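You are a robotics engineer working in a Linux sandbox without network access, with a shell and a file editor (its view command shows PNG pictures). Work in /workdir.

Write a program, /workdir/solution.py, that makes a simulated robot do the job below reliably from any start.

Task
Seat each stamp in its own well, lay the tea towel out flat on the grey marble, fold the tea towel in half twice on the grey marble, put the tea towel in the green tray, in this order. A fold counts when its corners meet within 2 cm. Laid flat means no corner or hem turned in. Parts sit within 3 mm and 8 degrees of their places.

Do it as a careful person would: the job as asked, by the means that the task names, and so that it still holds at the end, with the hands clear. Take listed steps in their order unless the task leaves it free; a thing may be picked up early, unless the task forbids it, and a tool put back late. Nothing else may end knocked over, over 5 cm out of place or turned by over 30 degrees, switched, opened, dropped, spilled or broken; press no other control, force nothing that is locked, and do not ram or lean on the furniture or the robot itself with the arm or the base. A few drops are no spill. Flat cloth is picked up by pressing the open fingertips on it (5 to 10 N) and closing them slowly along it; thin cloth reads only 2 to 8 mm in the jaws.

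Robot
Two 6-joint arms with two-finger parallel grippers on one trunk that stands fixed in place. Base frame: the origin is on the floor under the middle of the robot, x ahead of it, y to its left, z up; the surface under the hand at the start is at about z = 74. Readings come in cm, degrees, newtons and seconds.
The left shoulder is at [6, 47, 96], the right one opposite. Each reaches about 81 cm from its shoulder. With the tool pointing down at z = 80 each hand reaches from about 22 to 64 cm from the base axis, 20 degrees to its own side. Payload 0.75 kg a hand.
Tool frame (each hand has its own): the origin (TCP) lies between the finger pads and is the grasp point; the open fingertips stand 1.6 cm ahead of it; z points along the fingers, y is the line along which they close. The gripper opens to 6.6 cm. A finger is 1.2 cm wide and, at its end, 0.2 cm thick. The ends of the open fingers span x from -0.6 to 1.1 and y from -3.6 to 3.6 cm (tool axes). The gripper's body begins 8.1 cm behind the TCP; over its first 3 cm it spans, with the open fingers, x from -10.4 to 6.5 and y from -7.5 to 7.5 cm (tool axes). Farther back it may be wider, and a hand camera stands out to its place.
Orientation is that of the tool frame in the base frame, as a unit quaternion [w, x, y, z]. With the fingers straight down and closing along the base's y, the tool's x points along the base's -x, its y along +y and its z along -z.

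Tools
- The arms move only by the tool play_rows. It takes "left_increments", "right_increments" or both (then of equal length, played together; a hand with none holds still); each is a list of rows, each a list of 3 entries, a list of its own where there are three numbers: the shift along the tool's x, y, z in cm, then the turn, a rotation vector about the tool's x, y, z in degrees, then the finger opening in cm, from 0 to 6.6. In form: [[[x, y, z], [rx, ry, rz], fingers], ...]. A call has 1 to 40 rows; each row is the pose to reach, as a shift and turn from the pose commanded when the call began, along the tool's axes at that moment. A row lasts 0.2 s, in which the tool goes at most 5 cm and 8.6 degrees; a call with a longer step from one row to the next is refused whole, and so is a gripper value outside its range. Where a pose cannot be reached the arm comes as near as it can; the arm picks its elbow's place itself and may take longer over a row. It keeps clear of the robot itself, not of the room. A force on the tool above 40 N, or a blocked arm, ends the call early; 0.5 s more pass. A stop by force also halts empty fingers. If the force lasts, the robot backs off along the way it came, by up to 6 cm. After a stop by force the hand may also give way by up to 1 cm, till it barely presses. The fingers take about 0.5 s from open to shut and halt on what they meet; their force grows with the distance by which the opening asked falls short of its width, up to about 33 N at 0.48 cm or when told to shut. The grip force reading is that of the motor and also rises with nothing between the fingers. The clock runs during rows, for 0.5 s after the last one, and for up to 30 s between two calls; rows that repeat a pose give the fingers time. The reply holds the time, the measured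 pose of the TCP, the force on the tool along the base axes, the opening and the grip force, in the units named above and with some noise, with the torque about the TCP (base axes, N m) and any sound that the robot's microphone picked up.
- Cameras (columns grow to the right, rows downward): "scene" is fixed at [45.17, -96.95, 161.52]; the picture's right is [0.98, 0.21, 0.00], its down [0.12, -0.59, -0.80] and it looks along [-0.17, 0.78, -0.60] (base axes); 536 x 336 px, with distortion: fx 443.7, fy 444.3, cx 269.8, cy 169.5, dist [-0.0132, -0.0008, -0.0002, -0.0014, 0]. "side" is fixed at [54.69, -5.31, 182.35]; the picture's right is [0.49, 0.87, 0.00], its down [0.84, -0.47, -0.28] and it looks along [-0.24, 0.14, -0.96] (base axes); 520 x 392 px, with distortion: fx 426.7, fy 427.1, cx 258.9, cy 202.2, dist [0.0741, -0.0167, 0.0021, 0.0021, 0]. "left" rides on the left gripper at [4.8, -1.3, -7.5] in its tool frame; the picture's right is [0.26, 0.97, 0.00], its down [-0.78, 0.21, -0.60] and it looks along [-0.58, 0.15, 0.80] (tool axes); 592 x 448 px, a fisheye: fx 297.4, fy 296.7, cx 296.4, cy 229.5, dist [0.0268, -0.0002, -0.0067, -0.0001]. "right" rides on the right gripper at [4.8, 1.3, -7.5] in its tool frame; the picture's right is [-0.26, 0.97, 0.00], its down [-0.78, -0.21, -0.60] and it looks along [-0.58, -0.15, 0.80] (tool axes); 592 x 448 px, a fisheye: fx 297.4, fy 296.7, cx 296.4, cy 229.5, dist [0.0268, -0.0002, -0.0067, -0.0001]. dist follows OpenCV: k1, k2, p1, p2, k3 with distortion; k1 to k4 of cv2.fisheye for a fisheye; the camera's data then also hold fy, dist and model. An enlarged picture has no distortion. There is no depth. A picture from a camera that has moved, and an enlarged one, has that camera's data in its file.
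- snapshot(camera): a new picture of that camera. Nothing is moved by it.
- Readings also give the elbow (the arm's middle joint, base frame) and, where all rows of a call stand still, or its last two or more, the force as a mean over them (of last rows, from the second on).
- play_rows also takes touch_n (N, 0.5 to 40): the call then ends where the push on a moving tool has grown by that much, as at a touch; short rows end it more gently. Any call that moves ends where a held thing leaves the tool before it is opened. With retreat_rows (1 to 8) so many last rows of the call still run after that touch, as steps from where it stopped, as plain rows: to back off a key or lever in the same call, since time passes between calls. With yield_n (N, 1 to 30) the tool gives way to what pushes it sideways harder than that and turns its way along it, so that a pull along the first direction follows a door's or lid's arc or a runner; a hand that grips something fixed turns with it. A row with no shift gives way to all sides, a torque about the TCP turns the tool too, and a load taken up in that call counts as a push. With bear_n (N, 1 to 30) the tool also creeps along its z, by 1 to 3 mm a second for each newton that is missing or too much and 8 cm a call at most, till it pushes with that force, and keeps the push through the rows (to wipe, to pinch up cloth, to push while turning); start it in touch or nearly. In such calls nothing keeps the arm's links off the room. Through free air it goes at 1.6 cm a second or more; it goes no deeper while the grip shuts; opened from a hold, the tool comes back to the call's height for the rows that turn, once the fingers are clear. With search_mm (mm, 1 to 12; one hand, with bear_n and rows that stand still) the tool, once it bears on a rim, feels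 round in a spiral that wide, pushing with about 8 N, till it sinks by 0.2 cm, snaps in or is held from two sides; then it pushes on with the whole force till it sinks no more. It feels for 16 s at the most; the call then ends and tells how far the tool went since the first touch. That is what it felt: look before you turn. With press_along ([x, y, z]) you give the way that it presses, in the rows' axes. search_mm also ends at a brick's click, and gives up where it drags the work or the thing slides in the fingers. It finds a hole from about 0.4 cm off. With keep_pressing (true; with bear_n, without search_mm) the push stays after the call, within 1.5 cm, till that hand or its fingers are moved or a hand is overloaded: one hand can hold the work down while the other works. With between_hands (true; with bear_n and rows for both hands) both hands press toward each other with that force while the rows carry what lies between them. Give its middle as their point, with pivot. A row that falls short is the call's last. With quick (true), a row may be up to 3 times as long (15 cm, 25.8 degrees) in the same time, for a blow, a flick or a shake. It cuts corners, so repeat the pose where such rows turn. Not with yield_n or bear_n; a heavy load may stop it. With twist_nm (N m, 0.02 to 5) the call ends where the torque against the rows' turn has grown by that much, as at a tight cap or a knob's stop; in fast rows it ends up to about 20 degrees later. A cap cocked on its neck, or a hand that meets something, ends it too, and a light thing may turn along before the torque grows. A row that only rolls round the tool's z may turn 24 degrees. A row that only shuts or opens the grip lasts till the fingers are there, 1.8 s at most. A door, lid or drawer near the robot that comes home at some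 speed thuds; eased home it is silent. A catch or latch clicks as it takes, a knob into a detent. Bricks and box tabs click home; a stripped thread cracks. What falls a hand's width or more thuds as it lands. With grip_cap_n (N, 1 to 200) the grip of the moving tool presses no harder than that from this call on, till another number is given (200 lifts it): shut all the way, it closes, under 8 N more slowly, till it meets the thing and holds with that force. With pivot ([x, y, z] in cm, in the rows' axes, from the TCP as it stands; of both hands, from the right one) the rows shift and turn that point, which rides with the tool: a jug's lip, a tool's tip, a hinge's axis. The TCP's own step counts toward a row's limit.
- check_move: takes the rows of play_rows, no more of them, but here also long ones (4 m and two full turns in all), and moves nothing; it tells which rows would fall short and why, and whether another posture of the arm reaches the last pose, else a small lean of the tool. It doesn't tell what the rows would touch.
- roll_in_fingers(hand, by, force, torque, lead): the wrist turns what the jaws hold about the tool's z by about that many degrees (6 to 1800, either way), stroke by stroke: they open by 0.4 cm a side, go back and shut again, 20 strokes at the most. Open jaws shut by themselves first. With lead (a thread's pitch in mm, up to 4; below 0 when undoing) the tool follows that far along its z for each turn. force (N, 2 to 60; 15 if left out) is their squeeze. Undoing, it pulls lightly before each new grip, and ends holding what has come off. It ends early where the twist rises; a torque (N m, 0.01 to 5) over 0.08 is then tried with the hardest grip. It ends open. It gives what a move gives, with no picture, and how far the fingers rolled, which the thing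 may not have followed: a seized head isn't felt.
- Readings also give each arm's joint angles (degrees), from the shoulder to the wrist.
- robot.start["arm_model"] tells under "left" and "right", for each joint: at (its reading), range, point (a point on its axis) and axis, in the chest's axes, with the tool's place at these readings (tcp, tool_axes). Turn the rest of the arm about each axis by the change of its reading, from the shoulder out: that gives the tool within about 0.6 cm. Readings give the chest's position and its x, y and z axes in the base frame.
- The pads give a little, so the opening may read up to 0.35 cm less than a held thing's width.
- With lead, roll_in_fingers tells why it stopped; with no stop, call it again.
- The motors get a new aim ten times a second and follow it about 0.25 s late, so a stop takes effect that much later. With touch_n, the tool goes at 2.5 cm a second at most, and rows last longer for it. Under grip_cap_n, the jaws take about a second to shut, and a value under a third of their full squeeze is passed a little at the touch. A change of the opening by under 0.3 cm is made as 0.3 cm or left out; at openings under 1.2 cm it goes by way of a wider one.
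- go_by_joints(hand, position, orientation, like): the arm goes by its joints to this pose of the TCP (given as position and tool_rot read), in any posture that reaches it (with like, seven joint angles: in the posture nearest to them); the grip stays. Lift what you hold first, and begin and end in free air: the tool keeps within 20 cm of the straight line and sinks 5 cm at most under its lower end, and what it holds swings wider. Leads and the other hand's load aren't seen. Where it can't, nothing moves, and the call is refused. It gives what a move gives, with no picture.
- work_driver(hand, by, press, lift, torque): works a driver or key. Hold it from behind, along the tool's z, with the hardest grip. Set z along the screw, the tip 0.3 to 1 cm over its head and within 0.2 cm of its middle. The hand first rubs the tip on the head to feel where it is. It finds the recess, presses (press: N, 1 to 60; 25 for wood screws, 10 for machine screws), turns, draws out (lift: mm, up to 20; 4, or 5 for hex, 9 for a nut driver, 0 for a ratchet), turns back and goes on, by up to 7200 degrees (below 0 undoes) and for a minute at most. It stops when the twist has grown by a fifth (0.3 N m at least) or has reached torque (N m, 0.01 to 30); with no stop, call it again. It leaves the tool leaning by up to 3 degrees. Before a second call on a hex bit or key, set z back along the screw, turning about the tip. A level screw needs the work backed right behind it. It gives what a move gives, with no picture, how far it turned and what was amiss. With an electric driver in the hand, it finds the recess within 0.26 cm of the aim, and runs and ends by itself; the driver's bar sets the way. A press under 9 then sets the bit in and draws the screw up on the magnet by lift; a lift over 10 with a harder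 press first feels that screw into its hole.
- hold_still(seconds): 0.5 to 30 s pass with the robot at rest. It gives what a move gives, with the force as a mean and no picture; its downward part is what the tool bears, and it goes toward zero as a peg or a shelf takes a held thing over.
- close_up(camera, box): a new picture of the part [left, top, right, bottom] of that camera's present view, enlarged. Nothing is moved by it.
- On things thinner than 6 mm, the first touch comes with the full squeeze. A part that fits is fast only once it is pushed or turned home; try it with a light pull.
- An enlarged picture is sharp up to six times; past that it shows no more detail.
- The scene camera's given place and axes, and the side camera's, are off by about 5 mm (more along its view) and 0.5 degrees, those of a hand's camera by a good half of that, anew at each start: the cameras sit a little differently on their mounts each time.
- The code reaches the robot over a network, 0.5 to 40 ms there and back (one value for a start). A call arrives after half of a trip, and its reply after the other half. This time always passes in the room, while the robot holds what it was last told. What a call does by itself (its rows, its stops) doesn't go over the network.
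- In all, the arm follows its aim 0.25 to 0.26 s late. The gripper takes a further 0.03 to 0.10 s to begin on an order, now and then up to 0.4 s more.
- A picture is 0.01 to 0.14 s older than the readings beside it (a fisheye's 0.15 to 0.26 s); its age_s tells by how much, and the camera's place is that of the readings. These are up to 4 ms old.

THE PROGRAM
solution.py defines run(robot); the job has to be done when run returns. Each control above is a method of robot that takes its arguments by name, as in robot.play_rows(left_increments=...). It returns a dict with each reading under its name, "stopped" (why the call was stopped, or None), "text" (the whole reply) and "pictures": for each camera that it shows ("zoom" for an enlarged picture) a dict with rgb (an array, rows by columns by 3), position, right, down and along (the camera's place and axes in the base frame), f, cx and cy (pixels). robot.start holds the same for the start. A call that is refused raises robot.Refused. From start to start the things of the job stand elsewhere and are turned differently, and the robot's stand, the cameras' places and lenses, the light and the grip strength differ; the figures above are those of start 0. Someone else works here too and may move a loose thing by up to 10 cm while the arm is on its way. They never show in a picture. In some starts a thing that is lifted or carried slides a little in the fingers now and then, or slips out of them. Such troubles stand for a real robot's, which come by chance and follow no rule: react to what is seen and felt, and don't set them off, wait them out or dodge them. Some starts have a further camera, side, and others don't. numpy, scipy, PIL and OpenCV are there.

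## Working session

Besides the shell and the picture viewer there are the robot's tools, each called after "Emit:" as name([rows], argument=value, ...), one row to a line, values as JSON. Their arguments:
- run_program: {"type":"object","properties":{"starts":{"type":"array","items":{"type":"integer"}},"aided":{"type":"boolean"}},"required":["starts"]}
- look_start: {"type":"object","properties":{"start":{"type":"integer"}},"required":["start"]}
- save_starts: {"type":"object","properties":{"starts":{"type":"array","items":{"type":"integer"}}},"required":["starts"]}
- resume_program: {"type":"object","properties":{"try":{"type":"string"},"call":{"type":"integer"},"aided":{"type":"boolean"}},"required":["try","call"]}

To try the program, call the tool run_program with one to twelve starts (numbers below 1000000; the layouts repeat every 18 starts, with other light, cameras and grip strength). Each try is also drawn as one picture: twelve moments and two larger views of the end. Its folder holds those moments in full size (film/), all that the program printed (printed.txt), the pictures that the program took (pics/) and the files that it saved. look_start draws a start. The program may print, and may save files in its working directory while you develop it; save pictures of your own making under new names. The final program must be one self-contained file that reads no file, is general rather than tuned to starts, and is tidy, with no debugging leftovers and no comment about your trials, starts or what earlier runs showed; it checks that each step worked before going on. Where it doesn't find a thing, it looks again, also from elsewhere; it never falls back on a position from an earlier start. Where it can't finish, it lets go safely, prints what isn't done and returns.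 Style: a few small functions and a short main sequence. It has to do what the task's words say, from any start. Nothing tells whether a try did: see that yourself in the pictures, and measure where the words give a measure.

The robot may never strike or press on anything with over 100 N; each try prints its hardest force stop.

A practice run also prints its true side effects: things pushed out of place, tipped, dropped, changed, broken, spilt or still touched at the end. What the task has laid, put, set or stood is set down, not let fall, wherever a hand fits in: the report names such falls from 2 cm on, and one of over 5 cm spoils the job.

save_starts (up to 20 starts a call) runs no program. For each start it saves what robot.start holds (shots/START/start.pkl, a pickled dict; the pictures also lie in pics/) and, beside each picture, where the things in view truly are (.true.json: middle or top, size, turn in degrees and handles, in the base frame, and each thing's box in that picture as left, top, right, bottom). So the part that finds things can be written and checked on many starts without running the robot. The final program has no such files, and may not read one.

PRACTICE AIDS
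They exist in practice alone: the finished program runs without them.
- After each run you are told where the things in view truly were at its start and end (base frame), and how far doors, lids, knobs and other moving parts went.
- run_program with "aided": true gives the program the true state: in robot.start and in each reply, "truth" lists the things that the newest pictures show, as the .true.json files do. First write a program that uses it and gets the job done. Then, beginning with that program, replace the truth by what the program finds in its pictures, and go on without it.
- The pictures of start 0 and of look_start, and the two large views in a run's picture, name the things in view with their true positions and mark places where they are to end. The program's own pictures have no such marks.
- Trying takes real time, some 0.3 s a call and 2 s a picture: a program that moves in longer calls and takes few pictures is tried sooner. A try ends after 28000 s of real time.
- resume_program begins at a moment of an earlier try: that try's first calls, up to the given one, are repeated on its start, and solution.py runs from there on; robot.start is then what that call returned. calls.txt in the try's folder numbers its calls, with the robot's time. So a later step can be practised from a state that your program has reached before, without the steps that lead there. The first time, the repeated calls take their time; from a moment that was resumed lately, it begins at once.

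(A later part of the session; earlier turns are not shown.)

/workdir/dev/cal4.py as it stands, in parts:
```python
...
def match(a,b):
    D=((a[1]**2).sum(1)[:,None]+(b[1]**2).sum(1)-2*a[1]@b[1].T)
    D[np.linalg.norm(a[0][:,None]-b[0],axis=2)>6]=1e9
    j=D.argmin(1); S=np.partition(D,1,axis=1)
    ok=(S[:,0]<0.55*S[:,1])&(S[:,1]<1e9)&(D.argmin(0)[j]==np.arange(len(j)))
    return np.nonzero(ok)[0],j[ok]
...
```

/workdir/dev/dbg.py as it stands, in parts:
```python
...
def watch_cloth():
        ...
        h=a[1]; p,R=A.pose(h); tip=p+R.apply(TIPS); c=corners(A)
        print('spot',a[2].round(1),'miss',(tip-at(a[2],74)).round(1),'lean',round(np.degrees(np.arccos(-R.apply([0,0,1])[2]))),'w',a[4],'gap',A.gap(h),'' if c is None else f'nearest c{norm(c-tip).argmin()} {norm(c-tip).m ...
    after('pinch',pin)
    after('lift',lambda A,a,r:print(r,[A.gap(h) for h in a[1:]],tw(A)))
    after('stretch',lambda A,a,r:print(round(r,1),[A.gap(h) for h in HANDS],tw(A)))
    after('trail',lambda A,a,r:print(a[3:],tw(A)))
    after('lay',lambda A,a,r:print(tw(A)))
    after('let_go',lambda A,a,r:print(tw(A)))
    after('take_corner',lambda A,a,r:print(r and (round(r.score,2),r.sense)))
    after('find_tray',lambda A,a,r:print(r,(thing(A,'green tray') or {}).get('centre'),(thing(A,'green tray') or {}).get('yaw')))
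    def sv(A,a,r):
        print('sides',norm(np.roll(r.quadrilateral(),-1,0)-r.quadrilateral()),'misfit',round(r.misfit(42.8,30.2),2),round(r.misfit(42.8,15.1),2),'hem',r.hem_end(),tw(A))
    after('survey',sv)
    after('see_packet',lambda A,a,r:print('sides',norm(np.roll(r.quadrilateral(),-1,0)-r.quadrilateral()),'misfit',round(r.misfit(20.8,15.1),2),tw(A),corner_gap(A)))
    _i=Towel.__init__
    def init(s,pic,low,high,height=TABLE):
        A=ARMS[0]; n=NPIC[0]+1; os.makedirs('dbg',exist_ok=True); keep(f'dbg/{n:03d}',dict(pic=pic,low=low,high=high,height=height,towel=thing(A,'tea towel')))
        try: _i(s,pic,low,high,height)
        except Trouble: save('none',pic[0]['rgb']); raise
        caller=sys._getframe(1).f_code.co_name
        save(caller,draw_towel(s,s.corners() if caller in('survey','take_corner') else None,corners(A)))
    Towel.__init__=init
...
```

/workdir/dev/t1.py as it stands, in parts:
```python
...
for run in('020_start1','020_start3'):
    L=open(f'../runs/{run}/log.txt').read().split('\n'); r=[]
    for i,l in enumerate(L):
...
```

Emit:
run_program(starts=[0,1,3,5,8,9,13,4], aided=true)

```text
start 0: the program ran to its end; ended at 351 s after 200 calls; force stops 0; side effects: towel tray was pushed out of place; picture: runs/052_start0/film.png
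truly, at the start (base frame, cm): round biscuit stamp middle [28.8, -30.0, 77.2], turned -2.0 degrees; square biscuit stamp middle [34.5, -14.3, 77.2], turned -65.0 degrees; six-sided biscuit stamp middle [33.1, -20.7, 77.2], turned -178.0 degrees; oval biscuit stamp middle [40.5, -20.7, 77.2], turned -116.0 degrees; three-sided biscuit stamp middle [35.0, -29.0, 77.2], turned -125.0 degrees; diamond biscuit stamp middle [27.0, -23.3, 77.2], turned 98.0 degrees; oblong biscuit stamp middle [41.7, -14.4, 77.2], turned 112.0 degrees; tea towel middle [40.2, 24.0, 75.6], its own corners [[40.7, 9.8, 74.1], [46.1, 22.7, 74.1], [33.3, 34.6, 74.1], [37.0, 27.4, 76.8]], 24% lying open; grey marble top [41.0, 15.0, 74.0], turned -90.0 degrees; towel tray top [39.8, 46.5, 74.4], turned -97.0 degrees; drying board middle [40.5, -21.5, 74.5], turned -90.0 degrees; stamp holder middle [50.8, -21.5, 75.8], turned -90.0 degrees; skinning box front clip middle [37.0, -35.1, 74.6], turned to 0.0 degrees (shut 0.0, open 90.0); green tray middle [39.8, 46.5, 75.1], turned -97.0 degrees
truly, at the end (base frame, cm): round biscuit stamp middle [28.8, -30.0, 77.2], turned -2.0 degrees; square biscuit stamp middle [33.1, -15.3, 77.2], turned -94.0 degrees; six-sided biscuit stamp middle [33.1, -20.7, 77.2], turned -178.0 degrees; oval biscuit stamp middle [40.5, -20.7, 77.2], turned -116.0 degrees; three-sided biscuit stamp middle [35.0, -29.1, 77.2], turned -125.0 degrees; diamond biscuit stamp middle [27.0, -23.3, 77.2], turned 98.0 degrees; oblong biscuit stamp middle [41.8, -14.6, 77.2], turned 113.0 degrees; tea towel middle [34.8, 6.3, 76.2], its own corners [[31.0, 26.3, 75.2], [35.3, 1.4, 75.0], [35.4, -5.8, 78.1], [19.7, 13.4, 74.1]], 39% lying open; grey marble top [41.0,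 15.0, 74.0], turned -90.0 degrees; towel tray top [42.5, -0.9, 75.6], turned -58.0 degrees; grid middle [30.5, -64.0, 76.4], turned -90.0 degrees; skinning box back clip middle [37.0, -49.8, 74.6], turned to 0.0 degrees (shut 0.0, open 90.0); skinning box right clip middle [26.7, -42.5, 74.6], turned to 0.0 degrees (shut 0.0, open 90.0); skinning box middle [46.0, -64.0, 77.5], turned -90.0 degrees; skinning box lid middle [37.0, -42.5, 75.7], turned -180.0 degrees; skinning box front clip middle [37.0, -35.1, 74.6], turned to 0.0 degrees (shut 0.0, open 90.0)
truly, parts that move: skinning box front clip turns from 0 (shut) to 90 (open) degrees: 0 at the start, 0 to 0 on the way, 0 at the end; skinning box back clip turns from 0 (shut) to 90 (open) degrees: 0 at the start, 0 to 0 on the way, 0 at the end; skinning box right clip turns from 0 (shut) to 90 (open) degrees: 0 at the start, 0 to 0 on the way, 0 at the end; second window handle turns from 0 (shut) to 90 (open) degrees: 0 at the start, 0 to 0 on the way, 0 at the end

start 1: the program ran to its end; ended at 348 s after 198 calls; force stops 0; side effects: none; picture: runs/052_start1/film.png
truly, at the start (base frame, cm): round biscuit stamp middle [28.3, -16.9, 77.2], turned 33.0 degrees; square biscuit stamp middle [36.5, -2.5, 77.2], turned -56.0 degrees; six-sided biscuit stamp middle [35.4, -11.0, 77.2], turned 71.0 degrees; oval biscuit stamp middle [40.9, -20.3, 77.2], turned -6.0 degrees; three-sided biscuit stamp middle [35.0, -19.0, 77.2], turned -125.0 degrees; diamond biscuit stamp middle [27.3, -4.8, 77.2], turned 128.0 degrees; oblong biscuit stamp middle [40.7, -11.5, 77.2], turned -80.0 degrees; tea towel middle [39.9, 30.8, 75.8], its own corners [[41.3, 16.2, 74.1], [45.8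, 30.3, 74.1], [33.0, 41.7, 74.1], [35.0, 32.3, 75.6]], 21% lying open; grey marble top [41.0, 25.0, 74.0], turned -90.0 degrees; towel tray top [39.2, 56.6, 74.4], turned -83.0 degrees; drying board middle [40.5, -11.5, 74.5], turned -90.0 degrees; stamp holder middle [50.8, -11.5, 75.8], turned -90.0 degrees; skinning box front clip middle [37.0, -25.1, 74.6], turned to 0.0 degrees (shut 0.0, open 90.0); skinning box lid middle [37.0, -32.5, 75.7], turned -180.0 degrees; skinning box right clip middle [26.7, -32.5, 74.6], turned to 0.0 degrees (shut 0.0, open 90.0); skinning box left clip middle [47.3, -32.5, 74.6], turned to 0.0 degrees (shut 0.0, open 90.0)
truly, at the end (base frame, cm): round biscuit stamp middle [28.3, -16.9, 77.2], turned 33.0 degrees; square biscuit stamp middle [36.5, -2.5, 77.2], turned -56.0 degrees; six-sided biscuit stamp middle [35.4, -11.0, 77.2], turned 71.0 degrees; oval biscuit stamp middle [40.9, -20.3, 77.2], turned -6.0 degrees; three-sided biscuit stamp middle [35.0, -19.0, 77.2], turned -125.0 degrees; diamond biscuit stamp middle [27.3, -4.8, 77.2], turned 128.0 degrees; oblong biscuit stamp middle [40.7, -11.5, 77.2], turned -80.0 degrees; tea towel middle [40.2, 22.3, 75.4], its own corners [[39.3, 32.8, 75.3], [33.1, 20.7, 74.1], [34.9, 15.1, 74.1], [43.1, 24.3, 74.1]], 27% lying open; grey marble top [41.0, 25.0, 74.0], turned -90.0 degrees; towel tray top [39.2, 56.6, 74.4], turned -83.0 degrees; grid middle [30.5, -54.0, 76.4], turned -90.0 degrees; tray middle [32.0, -74.5, 74.8], turned -90.0 degrees; skinning box middle [46.0, -54.0, 77.5], turned -90.0 degrees; skinning box back clip middle [37.0, -39.8, 74.6], turned to 0.0 degrees (shut 0.0, open 90.0); skinning box right clip middle [26.7, -32.5, 74.6], turned to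 0.0 degrees (shut 0.0, open 90.0); skinning box lid middle [37.0, -32.5, 75.7], turned -180.0 degrees
truly, parts that move: skinning box front clip turns from 0 (shut) to 90 (open) degrees: 0 at the start, 0 to 0 on the way, 0 at the end; skinning box right clip turns from 0 (shut) to 90 (open) degrees: 0 at the start, 0 to 0 on the way, 0 at the end; skinning box left clip turns from 0 (shut) to 90 (open) degrees: 0 at the start, 0 to 0 on the way, 0 at the end; skinning box back clip turns from 0 (shut) to 90 (open) degrees: 0 at the start, 0 to 0 on the way, 0 at the end; second window handle turns from 0 (shut) to 90 (open) degrees: 0 at the start, 0 to 0 on the way, 0 at the end

start 3: the program ran to its end; ended at 300 s after 180 calls; force stops 0; side effects: none; picture: runs/052_start3/film.png
truly, at the start (base frame, cm): round biscuit stamp middle [28.0, -28.7, 77.2], turned -90.0 degrees; square biscuit stamp middle [34.3, -12.0, 77.2], turned 57.0 degrees; six-sided biscuit stamp middle [28.0, -21.5, 77.2], turned -75.0 degrees; oval biscuit stamp middle [34.5, -21.5, 77.2], turned -40.0 degrees; three-sided biscuit stamp middle [40.1, -30.8, 77.2], turned -94.0 degrees; diamond biscuit stamp middle [28.0, -14.3, 77.2], turned -120.0 degrees; oblong biscuit stamp middle [39.5, -20.4, 77.2], turned -88.0 degrees; tea towel middle [39.1, 15.1, 76.0], its own corners [[41.6, 1.1, 74.1], [45.0, 14.7, 74.1], [32.0, 25.9, 74.1], [31.2, 15.6, 74.1]], 21% lying open; grey marble top [41.0, 15.0, 74.0], turned -90.0 degrees; towel tray top [39.0, 49.5, 74.4], turned -90.0 degrees; drying board middle [40.5, -21.5, 74.5], turned -90.0 degrees; stamp holder middle [50.8, -21.5, 75.8], turned -90.0 degrees; skinning box front clip middle [37.0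, -35.1, 74.6], turned to 0.0 degrees (shut 0.0, open 90.0); skinning box lid middle [37.0, -42.5, 75.7], turned -180.0 degrees; skinning box left clip middle [47.3, -42.5, 74.6], turned to 0.0 degrees (shut 0.0, open 90.0); skinning box right clip middle [26.7, -42.5, 74.6], turned to 0.0 degrees (shut 0.0, open 90.0)
truly, at the end (base frame, cm): round biscuit stamp middle [28.0, -28.7, 77.2], turned -90.0 degrees; square biscuit stamp middle [34.3, -12.0, 77.2], turned 57.0 degrees; six-sided biscuit stamp middle [28.0, -21.5, 77.2], turned -75.0 degrees; oval biscuit stamp middle [34.5, -21.5, 77.2], turned -40.0 degrees; three-sided biscuit stamp middle [40.1, -30.8, 77.2], turned -94.0 degrees; diamond biscuit stamp middle [28.0, -14.3, 77.2], turned -120.0 degrees; oblong biscuit stamp middle [39.5, -20.4, 77.2], turned -88.0 degrees; tea towel middle [38.6, 11.1, 74.2], its own corners [[23.2, 33.3, 74.1], [23.3, -10.2, 74.4], [49.5, -6.8, 74.1], [50.0, 32.9, 74.1]], 89% lying open; grey marble top [41.0, 15.0, 74.0], turned -90.0 degrees; towel tray top [39.0, 49.5, 74.4], turned -90.0 degrees; grid middle [30.5, -64.0, 76.4], turned -90.0 degrees; skinning box back clip middle [37.0, -49.9, 74.6], turned to 0.0 degrees (shut 0.0, open 90.0); skinning box right clip middle [26.7, -42.5, 74.6], turned to 0.0 degrees (shut 0.0, open 90.0); skinning box middle [46.0, -64.0, 77.5], turned -90.0 degrees; skinning box lid middle [37.0, -42.5, 75.7], turned -180.0 degrees; skinning box front clip middle [37.0, -35.1, 74.6], turned to 0.0 degrees (shut 0.0, open 90.0)
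truly, parts that move: skinning box front clip turns from 0 (shut) to 90 (open) degrees: 0 at the start, 0 to 0 on the way, 0 at the end; skinning box left clip turns from 0 (shut) to 90 (open) degrees: 0 at the start, 0 to 0 on the way, 0 at the end; skinning box right clip turns from 0 (shut) to 90 (open) degrees: 0 at the start, 0 to 0 on the way, 0 at the end; skinning box back clip turns from 0 (shut) to 90 (open) degrees: 0 at the start, 0 to 0 on the way, 0 at the end; second window handle turns from 0 (shut) to 90 (open) degrees: 0 at the start, 0 to 0 on the way, 0 at the end

start 5: the program ran to its end; ended at 345 s after 199 calls; force stops 0; side effects: none; picture: runs/052_start5/film.png
truly, at the start (base frame, cm): round biscuit stamp middle [28.0, -28.7, 77.2], turned -90.0 degrees; square biscuit stamp middle [37.0, -12.3, 77.2], turned -32.0 degrees; six-sided biscuit stamp middle [28.0, -21.5, 77.2], turned -75.0 degrees; oval biscuit stamp middle [34.5, -21.5, 77.2], turned -40.0 degrees; three-sided biscuit stamp middle [35.0, -29.0, 77.2], turned -125.0 degrees; diamond biscuit stamp middle [28.3, -11.5, 77.2], turned 63.0 degrees; oblong biscuit stamp middle [40.7, -21.5, 77.2], turned -80.0 degrees; tea towel middle [40.1, 14.5, 75.9], its own corners [[42.6, 0.1, 74.1], [46.3, 14.8, 74.1], [33.3, 25.6, 74.1], [31.4, 11.6, 74.2]], 23% lying open; grey marble top [41.0, 15.0, 74.0], turned -90.0 degrees; towel tray top [40.1, 47.7, 74.4], turned -83.0 degrees; drying board middle [40.5, -21.5, 74.5], turned -90.0 degrees; stamp holder middle [50.8, -21.5, 75.8], turned -90.0 degrees; skinning box front clip middle [37.0, -35.1, 74.6], turned to 0.0 degrees (shut 0.0, open 90.0); green tray middle [40.1, 47.7, 75.1], turned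 -83.0 degrees; skinning box lid middle [37.0, -42.5, 75.7], turned -180.0 degrees; skinning box right clip middle [26.7, -42.5, 74.6], turned to 0.0 degrees (shut 0.0, open 90.0)
truly, at the end (base frame, cm): round biscuit stamp middle [28.0, -28.7, 77.2], turned -90.0 degrees; square biscuit stamp middle [37.0, -12.3, 77.2], turned -32.0 degrees; six-sided biscuit stamp middle [28.0, -21.5, 77.2], turned -75.0 degrees; oval biscuit stamp middle [34.5, -21.5, 77.2], turned -40.0 degrees; three-sided biscuit stamp middle [35.0, -29.0, 77.2], turned -125.0 degrees; diamond biscuit stamp middle [28.3, -11.5, 77.2], turned 63.0 degrees; oblong biscuit stamp middle [40.7, -21.5, 77.2], turned -80.0 degrees; tea towel middle [38.6, 13.0, 75.7], its own corners [[30.0, 17.7, 75.3], [31.0, 14.9, 74.2], [33.1, 1.6, 74.1], [37.0, 21.3, 74.5]], 20% lying open; grey marble top [41.0, 15.0, 74.0], turned -90.0 degrees; towel tray top [40.1, 47.7, 74.4], turned -83.0 degrees; grid middle [30.5, -64.0, 76.4], turned -90.0 degrees; skinning box back clip middle [37.0, -49.8, 74.6], turned to 0.0 degrees (shut 0.0, open 90.0); skinning box right clip middle [26.7, -42.5, 74.6], turned to 0.0 degrees (shut 0.0, open 90.0); skinning box middle [46.0, -64.0, 77.5], turned -90.0 degrees; skinning box lid middle [37.0, -42.5, 75.7], turned -180.0 degrees; skinning box front clip middle [37.0, -35.1, 74.6], turned to 0.0 degrees (shut 0.0, open 90.0)
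truly, parts that move: skinning box front clip turns from 0 (shut) to 90 (open) degrees: 0 at the start, 0 to 0 on the way, 0 at the end; skinning box right clip turns from 0 (shut) to 90 (open) degrees: 0 at the start, 0 to 0 on the way, 0 at the end; skinning box back clip turns from 0 (shut) to 90 (open) degrees: 0 at the start, 0 to 0 on the way, 0 at the end; second window handle turns from 0 (shut) to 90 (open) degrees: 0 at the start, 0 to 0 on the way, 0 at the end; skinning box left clip turns from 0 (shut) to 90 (open) degrees: 0 at the start, 0 to 0 on the way, 0 at the end

start 8: the program ran to its end; ended at 364 s after 221 calls; force stops 0; side effects: none; picture: runs/052_start8/film.png
truly, at the start (base frame, cm): round biscuit stamp middle [28.0, -38.7, 77.2], turned -90.0 degrees; square biscuit stamp middle [34.5, -24.3, 77.2], turned -65.0 degrees; six-sided biscuit stamp middle [28.0, -31.5, 77.2], turned -75.0 degrees; oval biscuit stamp middle [34.5, -31.5, 77.2], turned -40.0 degrees; three-sided biscuit stamp middle [35.0, -39.1, 77.2], turned -125.0 degrees; diamond biscuit stamp middle [28.0, -24.3, 77.2], turned -120.0 degrees; oblong biscuit stamp middle [40.7, -27.4, 77.2], turned 66.0 degrees; tea towel middle [36.1, 6.6, 76.0], its own corners [[38.2, -7.8, 74.1], [41.7, 5.4, 74.1], [28.4, 16.1, 74.1], [32.7, 9.0, 77.0]], 21% lying open; grey marble top [41.0, 5.0, 74.0], turned -90.0 degrees; towel tray top [40.8, 36.4, 74.4], turned -88.0 degrees; stamp holder middle [50.8, -31.5, 75.8], turned -90.0 degrees; drying board middle [40.5, -31.5, 74.5], turned -90.0 degrees; skinning box front clip middle [37.0, -45.1, 74.6], turned to 0.0 degrees (shut 0.0, open 90.0); skinning box left clip middle [47.3, -52.5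, 74.6], turned to 0.0 degrees (shut 0.0, open 90.0); skinning box lid middle [37.0, -52.5, 75.7], turned -180.0 degrees; skinning box back clip middle [37.0, -59.9, 74.6], turned to 0.0 degrees (shut 0.0, open 90.0)
truly, at the end (base frame, cm): round biscuit stamp middle [28.0, -38.7, 77.2], turned -90.0 degrees; square biscuit stamp middle [34.5, -24.3, 77.2], turned -65.0 degrees; six-sided biscuit stamp middle [28.0, -31.5, 77.2], turned -75.0 degrees; oval biscuit stamp middle [34.5, -31.5, 77.2], turned -40.0 degrees; three-sided biscuit stamp middle [35.0, -39.1, 77.2], turned -125.0 degrees; diamond biscuit stamp middle [28.0, -24.3, 77.2], turned -120.0 degrees; oblong biscuit stamp middle [40.7, -27.4, 77.2], turned 66.0 degrees; tea towel middle [37.6, 2.7, 74.1], its own corners [[21.8, -19.1, 74.8], [24.5, 24.5, 76.5], [53.6, 24.1, 74.1], [52.0, -19.0, 75.3]], 97% lying open; grey marble top [41.0, 5.0, 74.0], turned -90.0 degrees; towel tray top [40.8, 36.4, 74.4], turned -88.0 degrees; skinning box right clip middle [26.7, -52.5, 74.6], turned to 0.0 degrees (shut 0.0, open 90.0); skinning box back clip middle [37.0, -59.9, 74.6], turned to 0.0 degrees (shut 0.0, open 90.0); skinning box lid middle [37.0, -52.5, 75.7], turned -180.0 degrees; grid middle [30.5, -74.0, 76.4], turned -90.0 degrees; skinning box front clip middle [37.0, -45.1, 74.6], turned to 0.0 degrees (shut 0.0, open 90.0); skinning box left clip middle [47.3, -52.5, 74.6], turned to 0.0 degrees (shut 0.0, open 90.0)
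truly, parts that move: skinning box front clip turns from 0 (shut) to 90 (open) degrees: 0 at the start, 0 to 0 on the way, 0 at the end; skinning box left clip turns from 0 (shut) to 90 (open) degrees: 0 at the start, 0 to 0 on the way, 0 at the end; skinning box back clip turns from 0 (shut) to 90 (open) degrees: 0 at the start, 0 to 0 on the way, 0 at the end; skinning box right clip turns from 0 (shut) to 90 (open) degrees: 0 at the start, 0 to 0 on the way, 0 at the end; second window handle turns from 0 (shut) to 90 (open) degrees: 0 at the start, 0 to 0 on the way, 0 at the end

start 9: the program ran to its end; ended at 341 s after 226 calls; force stops 0; side effects: none; picture: runs/052_start9/film.png
truly, at the start (base frame, cm): round biscuit stamp middle [28.0, -28.7, 77.2], turned -90.0 degrees; square biscuit stamp middle [40.1, -12.8, 77.2], turned -52.0 degrees; six-sided biscuit stamp middle [28.0, -21.5, 77.2], turned -75.0 degrees; oval biscuit stamp middle [34.5, -21.5, 77.2], turned -40.0 degrees; three-sided biscuit stamp middle [35.0, -29.1, 77.2], turned -125.0 degrees; diamond biscuit stamp middle [28.0, -14.3, 77.2], turned -120.0 degrees; oblong biscuit stamp middle [40.7, -21.5, 77.2], turned -80.0 degrees; tea towel middle [37.7, 21.2, 75.9], its own corners [[38.7, 8.0, 74.1], [43.0, 22.6, 74.1], [29.7, 32.1, 74.1], [35.6, 23.5, 77.4]], 20% lying open; grey marble top [41.0, 15.0, 74.0], turned -90.0 degrees; towel tray top [39.4, 48.3, 74.4], turned -84.0 degrees; drying board middle [40.5, -21.5, 74.5], turned -90.0 degrees; stamp holder middle [50.8, -21.5, 75.8], turned -90.0 degrees; skinning box front clip middle [37.0, -35.1, 74.6], turned to 0.0 degrees (shut 0.0, open 90.0); skinning box lid middle [37.0, -42.5,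 75.7], turned -180.0 degrees; skinning box right clip middle [26.7, -42.5, 74.6], turned to 0.0 degrees (shut 0.0, open 90.0); skinning box left clip middle [47.3, -42.5, 74.6], turned to 0.0 degrees (shut 0.0, open 90.0)
truly, at the end (base frame, cm): round biscuit stamp middle [28.0, -28.7, 77.2], turned -90.0 degrees; square biscuit stamp middle [40.1, -12.8, 77.2], turned -52.0 degrees; six-sided biscuit stamp middle [28.0, -21.5, 77.2], turned -75.0 degrees; oval biscuit stamp middle [34.5, -21.5, 77.2], turned -40.0 degrees; three-sided biscuit stamp middle [35.0, -29.1, 77.2], turned -125.0 degrees; diamond biscuit stamp middle [28.0, -14.3, 77.2], turned -120.0 degrees; oblong biscuit stamp middle [40.7, -21.5, 77.2], turned -80.0 degrees; tea towel middle [43.2, 10.1, 74.6], its own corners [[46.0, -7.7, 74.1], [44.1, 20.7, 74.8], [39.4, 35.6, 75.3], [27.3, -6.2, 74.1]], 62% lying open; grey marble top [41.0, 15.0, 74.0], turned -90.0 degrees; towel tray top [39.4, 48.3, 74.4], turned -84.0 degrees; grid middle [30.5, -64.0, 76.4], turned -90.0 degrees; skinning box back clip middle [37.0, -49.9, 74.6], turned to 0.0 degrees (shut 0.0, open 90.0); skinning box right clip middle [26.7, -42.5, 74.6], turned to 0.0 degrees (shut 0.0, open 90.0); skinning box middle [46.0, -64.0, 77.5], turned -90.0 degrees; skinning box lid middle [37.0, -42.5, 75.7], turned -180.0 degrees; skinning box front clip middle [37.0, -35.1, 74.6], turned to 0.0 degrees (shut 0.0, open 90.0)
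truly, parts that move: skinning box front clip turns from 0 (shut) to 90 (open) degrees: 0 at the start, 0 to 0 on the way, 0 at the end; skinning box right clip turns from 0 (shut) to 90 (open) degrees: 0 at the start, 0 to 0 on the way, 0 at the end; skinning box left clip turns from 0 (shut) to 90 (open) degrees: 0 at the start, 0 to 0 on the way, 0 at the end; skinning box back clip turns from 0 (shut) to 90 (open) degrees: 0 at the start, 0 to 0 on the way, 0 at the end; second window handle turns from 0 (shut) to 90 (open) degrees: 0 at the start, 0 to 0 on the way, 0 at the end

start 13: the program ran to its end; ended at 255 s after 171 calls; force stops 0; side effects: none; picture: runs/052_start13/film.png
truly, at the start (base frame, cm): round biscuit stamp middle [28.0, -28.7, 77.2], turned -90.0 degrees; square biscuit stamp middle [34.5, -14.3, 77.2], turned -65.0 degrees; six-sided biscuit stamp middle [40.4, -13.6, 77.2], turned 109.0 degrees; oval biscuit stamp middle [34.5, -21.5, 77.2], turned -40.0 degrees; three-sided biscuit stamp middle [35.0, -29.1, 77.2], turned -125.0 degrees; diamond biscuit stamp middle [28.0, -14.3, 77.2], turned -120.0 degrees; oblong biscuit stamp middle [40.7, -21.5, 77.2], turned -80.0 degrees; tea towel middle [41.3, 16.9, 75.7], its own corners [[40.6, 2.8, 74.1], [47.1, 16.2, 74.1], [35.8, 28.5, 74.1], [44.8, 20.7, 77.6]], 21% lying open; grey marble top [41.0, 15.0, 74.0], turned -90.0 degrees; towel tray top [40.9, 48.0, 74.4], turned -95.0 degrees; drying board middle [40.5, -21.5, 74.5], turned -90.0 degrees; green tray middle [40.9, 48.0, 75.1], turned -95.0 degrees; stamp holder middle [50.8, -21.5, 75.8], turned -90.0 degrees; skinning box front clip middle [37.0, -35.1, 74.6], turned to 0.0 degrees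 (shut 0.0, open 90.0)
truly, at the end (base frame, cm): round biscuit stamp middle [28.0, -28.7, 77.2], turned -90.0 degrees; square biscuit stamp middle [34.5, -14.3, 77.2], turned -65.0 degrees; six-sided biscuit stamp middle [40.4, -13.6, 77.2], turned 109.0 degrees; oval biscuit stamp middle [34.5, -21.5, 77.2], turned -40.0 degrees; three-sided biscuit stamp middle [35.0, -29.1, 77.2], turned -125.0 degrees; diamond biscuit stamp middle [28.0, -14.3, 77.2], turned -120.0 degrees; oblong biscuit stamp middle [40.7, -21.5, 77.2], turned -80.0 degrees; tea towel middle [42.6, 11.9, 74.4], its own corners [[46.1, -9.1, 74.2], [48.6, 34.7, 74.1], [25.6, 31.6, 74.9], [33.7, -10.9, 75.3]], 71% lying open; grey marble top [41.0, 15.0, 74.0], turned -90.0 degrees; towel tray top [40.9, 48.0, 74.4], turned -95.0 degrees; grid middle [30.5, -64.0, 76.4], turned -90.0 degrees; skinning box back clip middle [37.0, -49.9, 74.6], turned to 0.0 degrees (shut 0.0, open 90.0); skinning box right clip middle [26.7, -42.5, 74.6], turned to 0.0 degrees (shut 0.0, open 90.0); skinning box middle [46.0, -64.0, 77.5], turned -90.0 degrees; skinning box lid middle [37.0, -42.5, 75.7], turned -180.0 degrees; skinning box front clip middle [37.0, -35.1, 74.6], turned to 0.0 degrees (shut 0.0, open 90.0)
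truly, parts that move: skinning box front clip turns from 0 (shut) to 90 (open) degrees: 0 at the start, 0 to 0 on the way, 0 at the end; skinning box back clip turns from 0 (shut) to 90 (open) degrees: 0 at the start, 0 to 0 on the way, 0 at the end; skinning box right clip turns from 0 (shut) to 90 (open) degrees: 0 at the start, 0 to 0 on the way, 0 at the end; skinning box left clip turns from 0 (shut) to 90 (open) degrees: 0 at the start, 0 to 0 on the way, 0 at the end

start 4: the program ran to its end; ended at 340 s after 212 calls; force stops 0; side effects: none; picture: runs/052_start4/film.png
truly, at the start (base frame, cm): round biscuit stamp middle [29.1, -30.1, 77.2], turned -31.0 degrees; square biscuit stamp middle [36.2, -15.6, 77.2], turned 69.0 degrees; six-sided biscuit stamp middle [28.0, -21.5, 77.2], turned -75.0 degrees; oval biscuit stamp middle [34.5, -21.5, 77.2], turned -40.0 degrees; three-sided biscuit stamp middle [38.6, -27.3, 77.2], turned 175.0 degrees; diamond biscuit stamp middle [27.8, -11.7, 77.2], turned 104.0 degrees; oblong biscuit stamp middle [40.7, -21.5, 77.2], turned -80.0 degrees; tea towel middle [38.8, 14.7, 75.9], its own corners [[41.0, 0.6, 74.1], [44.5, 13.3, 74.1], [32.8, 25.9, 74.1], [35.9, 16.9, 77.2]], 21% lying open; grey marble top [41.0, 15.0, 74.0], turned -90.0 degrees; towel tray top [39.6, 49.3, 74.4], turned -90.0 degrees; drying board middle [40.5, -21.5, 74.5], turned -90.0 degrees; stamp holder middle [50.8, -21.5, 75.8], turned -90.0 degrees; skinning box front clip middle [37.0, -35.1, 74.6], turned to 0.0 degrees (shut 0.0, open 90.0); skinning box lid middle [37.0, -42.5, 75.7], turned -180.0 degrees; skinning box right clip middle [26.7, -42.5, 74.6], turned to 0.0 degrees (shut 0.0,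 open 90.0); skinning box left clip middle [47.3, -42.5, 74.6], turned to 0.0 degrees (shut 0.0, open 90.0)
truly, at the end (base frame, cm): round biscuit stamp middle [29.1, -30.1, 77.2], turned -31.0 degrees; square biscuit stamp middle [36.2, -15.6, 77.2], turned 69.0 degrees; six-sided biscuit stamp middle [28.0, -21.5, 77.2], turned -75.0 degrees; oval biscuit stamp middle [34.5, -21.5, 77.2], turned -40.0 degrees; three-sided biscuit stamp middle [38.6, -27.3, 77.2], turned 175.0 degrees; diamond biscuit stamp middle [27.6, -12.5, 77.2], turned 98.0 degrees; oblong biscuit stamp middle [40.7, -21.5, 77.2], turned -80.0 degrees; tea towel middle [38.4, 13.3, 74.3], its own corners [[23.4, -8.9, 74.5], [25.4, 33.9, 76.9], [52.4, 35.0, 74.1], [53.6, -6.0, 75.8]], 92% lying open; grey marble top [41.0, 15.0, 74.0], turned -90.0 degrees; towel tray top [39.6, 49.3, 74.4], turned -90.0 degrees; grid middle [30.5, -64.0, 76.4], turned -90.0 degrees; skinning box back clip middle [37.0, -49.9, 74.6], turned to 0.0 degrees (shut 0.0, open 90.0); skinning box right clip middle [26.7, -42.5, 74.6], turned to 0.0 degrees (shut 0.0, open 90.0); skinning box lid middle [37.0, -42.5, 75.7], turned -180.0 degrees; skinning box middle [46.0, -64.0, 77.5], turned -90.0 degrees; skinning box front clip middle [37.0, -35.1, 74.6], turned to 0.0 degrees (shut 0.0, open 90.0)
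truly, parts that move: skinning box front clip turns from 0 (shut) to 90 (open) degrees: 0 at the start, 0 to 0 on the way, 0 at the end; skinning box right clip turns from 0 (shut) to 90 (open) degrees: 0 at the start, 0 to 0 on the way, 0 at the end; skinning box left clip turns from 0 (shut) to 90 (open) degrees: 0 at the start, 0 to 0 on the way, 0 at the end; skinning box back clip turns from 0 (shut) to 90 (open) degrees: 0 at the start, 0 to 0 on the way, 0 at the end; second window handle turns from 0 (shut) to 90 (open) degrees: 0 at the start, 0 to 0 on the way, 0 at the end
```

```bash
cd /workdir; cat > dev/brief.py <<'E'
"""condensed log: python3 dev/brief.py runs/052_start3 ..."""
import sys,re,ast,numpy as np
for d in sys.argv[1:]:
    out=[]
    for l in open(d+'/log.txt'):
        l=l.strip(); m=re.match(r'\[(\d+)s(/\d+)?\] (\w+)(.*)',l)
        cs=re.search(r'(\[\[.*?\]\]) ([\d.]+) top ([\d.]+)',l)
        if not m:
            if l.startswith(('CHECK','site','VARIANT')): continue
            out.append('\n  !'+l[:110]+'\n '); continue
        t,_,n,r=m.groups()
        if 'raised' in r: continue
        if n=='pinch':
            g=re.search(r'(\w+) spot \[(.*?)\].*lean (\d+) w ([\d.]+) gap ([\d.]+) ?(nearest (c\d) ([\d.]+))?',r); out.append(f"{g[1][0].upper()}:{g[7]}@{g[8]}/w{g[4]}/l{g[3]}")
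        elif n=='lift': out.append(('ok' if 'True' in r else 'MISS')+re.search(r'\[[\d., ]+\]',r)[0]+';')
        elif n=='take_corner': out.append('none;' if 'None' in r else r.split('(')[-1].replace('np.float64(','').replace(')','').replace(' ','')+';')
        elif n=='trail': out.append('trail')
        elif n=='stretch': out.append('span'+r.split()[0]+';')
        elif n=='survey': out.append(f"\n  {t}s SURVEY {cs[2] if cs else ''} mis"+re.search(r'misfit ([\d.]+ [\d.]+)',r)[1]+' z'+(str([round(c[2]-74.1,1) for c in ast.literal_eval(cs[1])]).replace(' ','') if cs else '')+' |')
        elif n=='see_packet': out.append(f"\n  {t}s PACKET "+r[r.index('misfit'):][:170])
    print(d,' '.join(out),'END',t,_)
E
python3 dev/brief.py runs/052_start*
```

```text
runs/052_start0 
  !edge drag [False] beside [-0.5]
  
  66s SURVEY 0.24 mis18.7 18.7 z[0.0,0.0,0.0,2.7] | L:c2@2.9/w5.5/l0 ok[0.26]; trail none; trail none; trail none; trail 
  !the fingers met something beside the towel; starting anew
  
  189s SURVEY 0.19 mis19.32 19.32 z[0.0,0.0,0.4,0.9] | L:c3@2.5/w3.4/l1 ok[0.29]; 0.68,-1; trail none; trail none; trail none; trail R:c2@3.2/w3.4/l17 ok[0.17]; 0.47,-1; span31.1; 
  328s SURVEY 0.58 mis7.32 7.32 z[0.0,1.6,4.7,0.6] | 
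  !no long edge of the towel lies free; starting anew
  
  351s SURVEY 0.39 mis13.31 13.31 z[1.1,0.9,4.0,0.0] | 
  !FAILED Trouble('the towel could not be laid flat')
  END 351 /1329
runs/052_start1 
  !edge drag [False] beside [0.3]
  
  65s SURVEY 0.21 mis18.91 18.91 z[0.0,0.0,0.0,1.5] | L:c0@5.2/w3.4/l1 MISS[0.02]; L:c0@5.5/w4.2/l1 MISS[0.0]; L:c0@6.5/w5.0/l1 MISS[0.0]; none; 
  !note: 137.8 play_rows ['stopped in row 2 (left hand): the held thing left the tool; the commanded pose is now 
  L:c2@1.0/w3.4/l2 ok[0.24]; 0.6,-1; trail none; trail none; trail none; trail none; 
  !no second corner of the towel was found; starting anew
  
  235s SURVEY 0.24 mis16.8 16.8 z[0.2,0.7,6.1,0.0] | L:c0@2.4/w3.4/l1 ok[0.2]; 0.96,1; trail none; trail none; trail none; trail none; 
  !no second corner of the towel was found; starting anew
  
  348s SURVEY 0.27 mis18.79 18.79 z[1.2,0.0,0.0,0.0] | 
  !FAILED Trouble('the towel could not be laid flat')
  END 348 /1081
runs/052_start13 
  !edge drag [True] beside [0.3]
  
  65s SURVEY 0.21 mis15.78 15.5 z[0.0,0.0,0.0,3.5] | L:c2@1.5/w3.4/l1 ok[0.18]; 0.77,1; trail R:c0@6.0/w3.4/l1 ok[0.3]; 0.83,1; span45.3; 
  142s SURVEY 0.53 mis10.5 10.5 z[1.0,0.0,0.0,0.1] | L:c1@2.2/w3.4/l1 ok[0.25]; 0.79,-1; span40.9; 
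  192s SURVEY 0.75 mis8.56 11.28 z[0.1,0.0,0.7,0.0] | R:c0@3.5/w3.4/l10 ok[0.76]; 0.89,1; L:c1@1.4/w3.4/l1 ok[0.23]; 0.92,-1; span40.9; 
  255s SURVEY 0.71 mis9.77 9.83 z[0.1,0.0,0.8,1.2] | 
  !FAILED Trouble('the towel could not be laid flat')
  END 255 /773
runs/052_start3 
  !edge drag [False] beside [0.3]
  
  67s SURVEY 0.21 mis18.21 18.21 z[0.0,0.0,0.0,0.0] | L:c0@3.3/w3.4/l1 ok[0.27]; 0.76,1; trail none; trail R:c2@1.2/w3.4/l1 ok[0.27]; 0.84,1; span48.6; 
  180s SURVEY 0.57 mis16.59 16.59 z[2.0,0.8,2.1,0.4] | L:c3@3.0/w3.4/l1 ok[0.23]; 0.74,-1; span37.7; 
  231s SURVEY 0.96 mis9.18 12.68 z[0.0,0.0,0.0,0.1] | R:c2@1.3/w3.4/l15 ok[0.23]; 0.54,1; L:c3@2.6/w3.4/l1 ok[0.23]; 0.88,-1; span37.2; 
  300s SURVEY 0.89 mis4.8 11.02 z[0.0,0.3,0.0,0.0] | 
  !FAILED Trouble('the towel could not be laid flat')
  END 300 /904
runs/052_start4 
  !edge drag [True] beside [0.3]
  
  66s SURVEY 0.21 mis15.55 14.8 z[0.0,0.0,0.0,3.1] | L:c2@1.3/w3.4/l0 ok[0.35]; 0.68,1; trail R:c0@2.8/w3.4/l1 ok[0.26]; 0.87,1; span48.6; 
  154s SURVEY 0.48 mis16.87 16.87 z[2.4,0.2,0.0,0.2] | L:c1@1.5/w3.4/l1 ok[0.26]; 0.77,-1; span40.8; 
  203s SURVEY 0.51 mis16.38 16.38 z[0.0,0.0,0.0,0.0] | L:c1@1.6/w3.4/l1 ok[0.29]; 0.73,-1; trail R:c3@2.1/w3.4/l1 ok[0.23]; 0.55,1; span48.9; 
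  291s SURVEY 0.5 mis10.85 10.85 z[0.1,1.6,0.3,3.8] | L:c2@1.5/w3.4/l1 ok[0.26]; 0.85,-1; span40.5; 
  340s SURVEY 0.92 mis2.28 11.95 z[0.4,2.8,0.0,1.7] | 
  !FAILED Trouble('the towel could not be laid flat')
  END 340 /1201
runs/052_start5 
  !edge drag [True] beside [-0.5]
  
  65s SURVEY 0.23 mis23.97 23.97 z[0.0,0.0,0.0,0.1] | L:c0@2.7/w3.4/l1 ok[0.24]; 0.84,1; trail none; trail R:c2@0.9/w3.4/l1 ok[0.27]; 0.91,1; span49.1; 
  !note: 178.2 play_rows ['left hand out of reach, approached as far as the arm can: row 27 (row 27: joint 6 at i
  
  187s SURVEY 0.52 mis10.89 10.89 z[1.7,0.0,1.9,0.1] | L:c3@2.6/w3.4/l0 ok[0.3]; 0.72,-1; span41.0; 
  236s SURVEY 0.98 mis0.6 12.22 z[0.0,0.1,0.0,0.6] | R:c1@11.6/w3.2/l0 L:c0@13.7/w3.2/l0 ok[0.3, 0.24]; 
  302s SURVEY 0.49 mis12.07 1.04 z[0.2,0.3,1.2,0.0] | L:c1@20.3/w6.0/l1 ok[0.78]; 
  345s PACKET misfit 4.77 [[30.0,17.7,75.3],[31.0,14.9,74.2],[33.1,1.6,74.1],[37.0,21.3,74.5]] 0.2 top 78.1 MAX 20.1 flat 20.1 
  !FAILED Trouble('the second fold is not straight')
  END 345 /1040
runs/052_start8 
  !edge drag [True] beside [-0.5]
  
  65s SURVEY 0.21 mis16.21 16.21 z[0.0,0.0,0.0,2.9] | L:c2@2.7/w3.4/l1 ok[0.27]; 0.8,1; trail R:c0@5.1/w3.4/l1 ok[0.21]; 0.58,1; span45.6; 
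  155s SURVEY 0.59 mis12.29 13.78 z[4.2,0.1,0.4,0.7] | L:c1@1.2/w3.4/l1 ok[0.25]; 0.76,-1; span40.7; 
  205s SURVEY 0.72 mis10.73 12.79 z[0.1,0.0,0.2,0.8] | L:c1@1.5/w3.4/l1 ok[0.21]; 0.92,-1; trail none; trail R:c3@2.2/w3.4/l1 ok[0.32]; 0.7,1; span48.9; 
  !note: 306.8 play_rows ['left hand out of reach, approached as far as the arm can: row 26 (row 26: joint 6 at i
  
  316s SURVEY 0.57 mis11.75 11.75 z[0.0,0.9,0.0,3.1] | L:c2@1.0/w3.4/l0 ok[0.29]; 0.78,-1; span40.6; 
  364s SURVEY 0.97 mis1.41 12.34 z[0.7,2.4,0.0,1.2] | 
  !FAILED Trouble('the towel could not be laid flat')
  END 364 /1138
runs/052_start9 
  !edge drag [False] beside [-0.5]
  
  64s SURVEY 0.2 mis17.62 17.62 z[0.0,0.0,0.0,3.3] | L:c0@3.8/w3.4/l1 MISS[0.0]; L:c0@4.0/w4.2/l1 ok[0.2]; 0.65,1; trail R:c1@1.9/w3.4/l5 ok[0.35]; 0.65,1; span41.2; 
  163s SURVEY 0.67 mis8.94 8.94 z[0.0,1.0,0.3,0.0] | L:c3@2.7/w3.4/l1 ok[0.27]; 0.76,-1; span40.8; 
  211s SURVEY 0.55 mis15.29 15.29 z[0.0,0.0,0.0,0.0] | L:c2@0.9/w3.4/l1 ok[0.23]; 0.93,-1; trail R:c0@4.5/w3.4/l1 ok[0.39]; 0.57,1; span47.9; 
  290s SURVEY 0.4 mis21.5 21.5 z[0.0,0.0,1.2,1.4] | L:c1@9.4/w3.4/l1 ok[0.27]; 0.47,-1; span38.7; 
  341s SURVEY 0.62 mis10.09 8.64 z[0.0,0.7,1.2,0.0] | 
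  !FAILED Trouble('the towel could not be laid flat')
  END 341 /1107
```

```bash
cd /workdir; cat dev/mont.py; python3 dev/mont.py 5 0.95 runs/052_start{13,3,4,8,9}/dbg/*survey.jpg; for s in 13 3 4 8 9; do ls runs/052_start$s/dbg/*survey.jpg | wc -l; done
```

```text
import sys, numpy as np
from PIL import Image, ImageDraw
def mont(files,out='/tmp/a.png',cols=3,scale=1.0):
    ims=[Image.open(f).convert('RGB') if isinstance(f,str) else Image.fromarray(f) for f in files]
    ims=[i.resize((int(i.width*scale),int(i.height*scale)),Image.LANCZOS) for i in ims]
    w=max(i.width for i in ims);h=max(i.height for i in ims)
    rows=(len(ims)+cols-1)//cols
    M=Image.new('RGB',(w*min(cols,len(ims)),h*rows))
    for k,i in enumerate(ims):
        if isinstance(files[k],str): ImageDraw.Draw(i).text((2,2),files[k].split('/')[-1][:-4],fill=(255,0,255))
        M.paste(i,((k%cols)*w,(k//cols)*h))
    M.save(out)
if __name__=='__main__':
    mont(sys.argv[3:],cols=int(sys.argv[1]),scale=float(sys.argv[2]))
4
4
5
5
5
```

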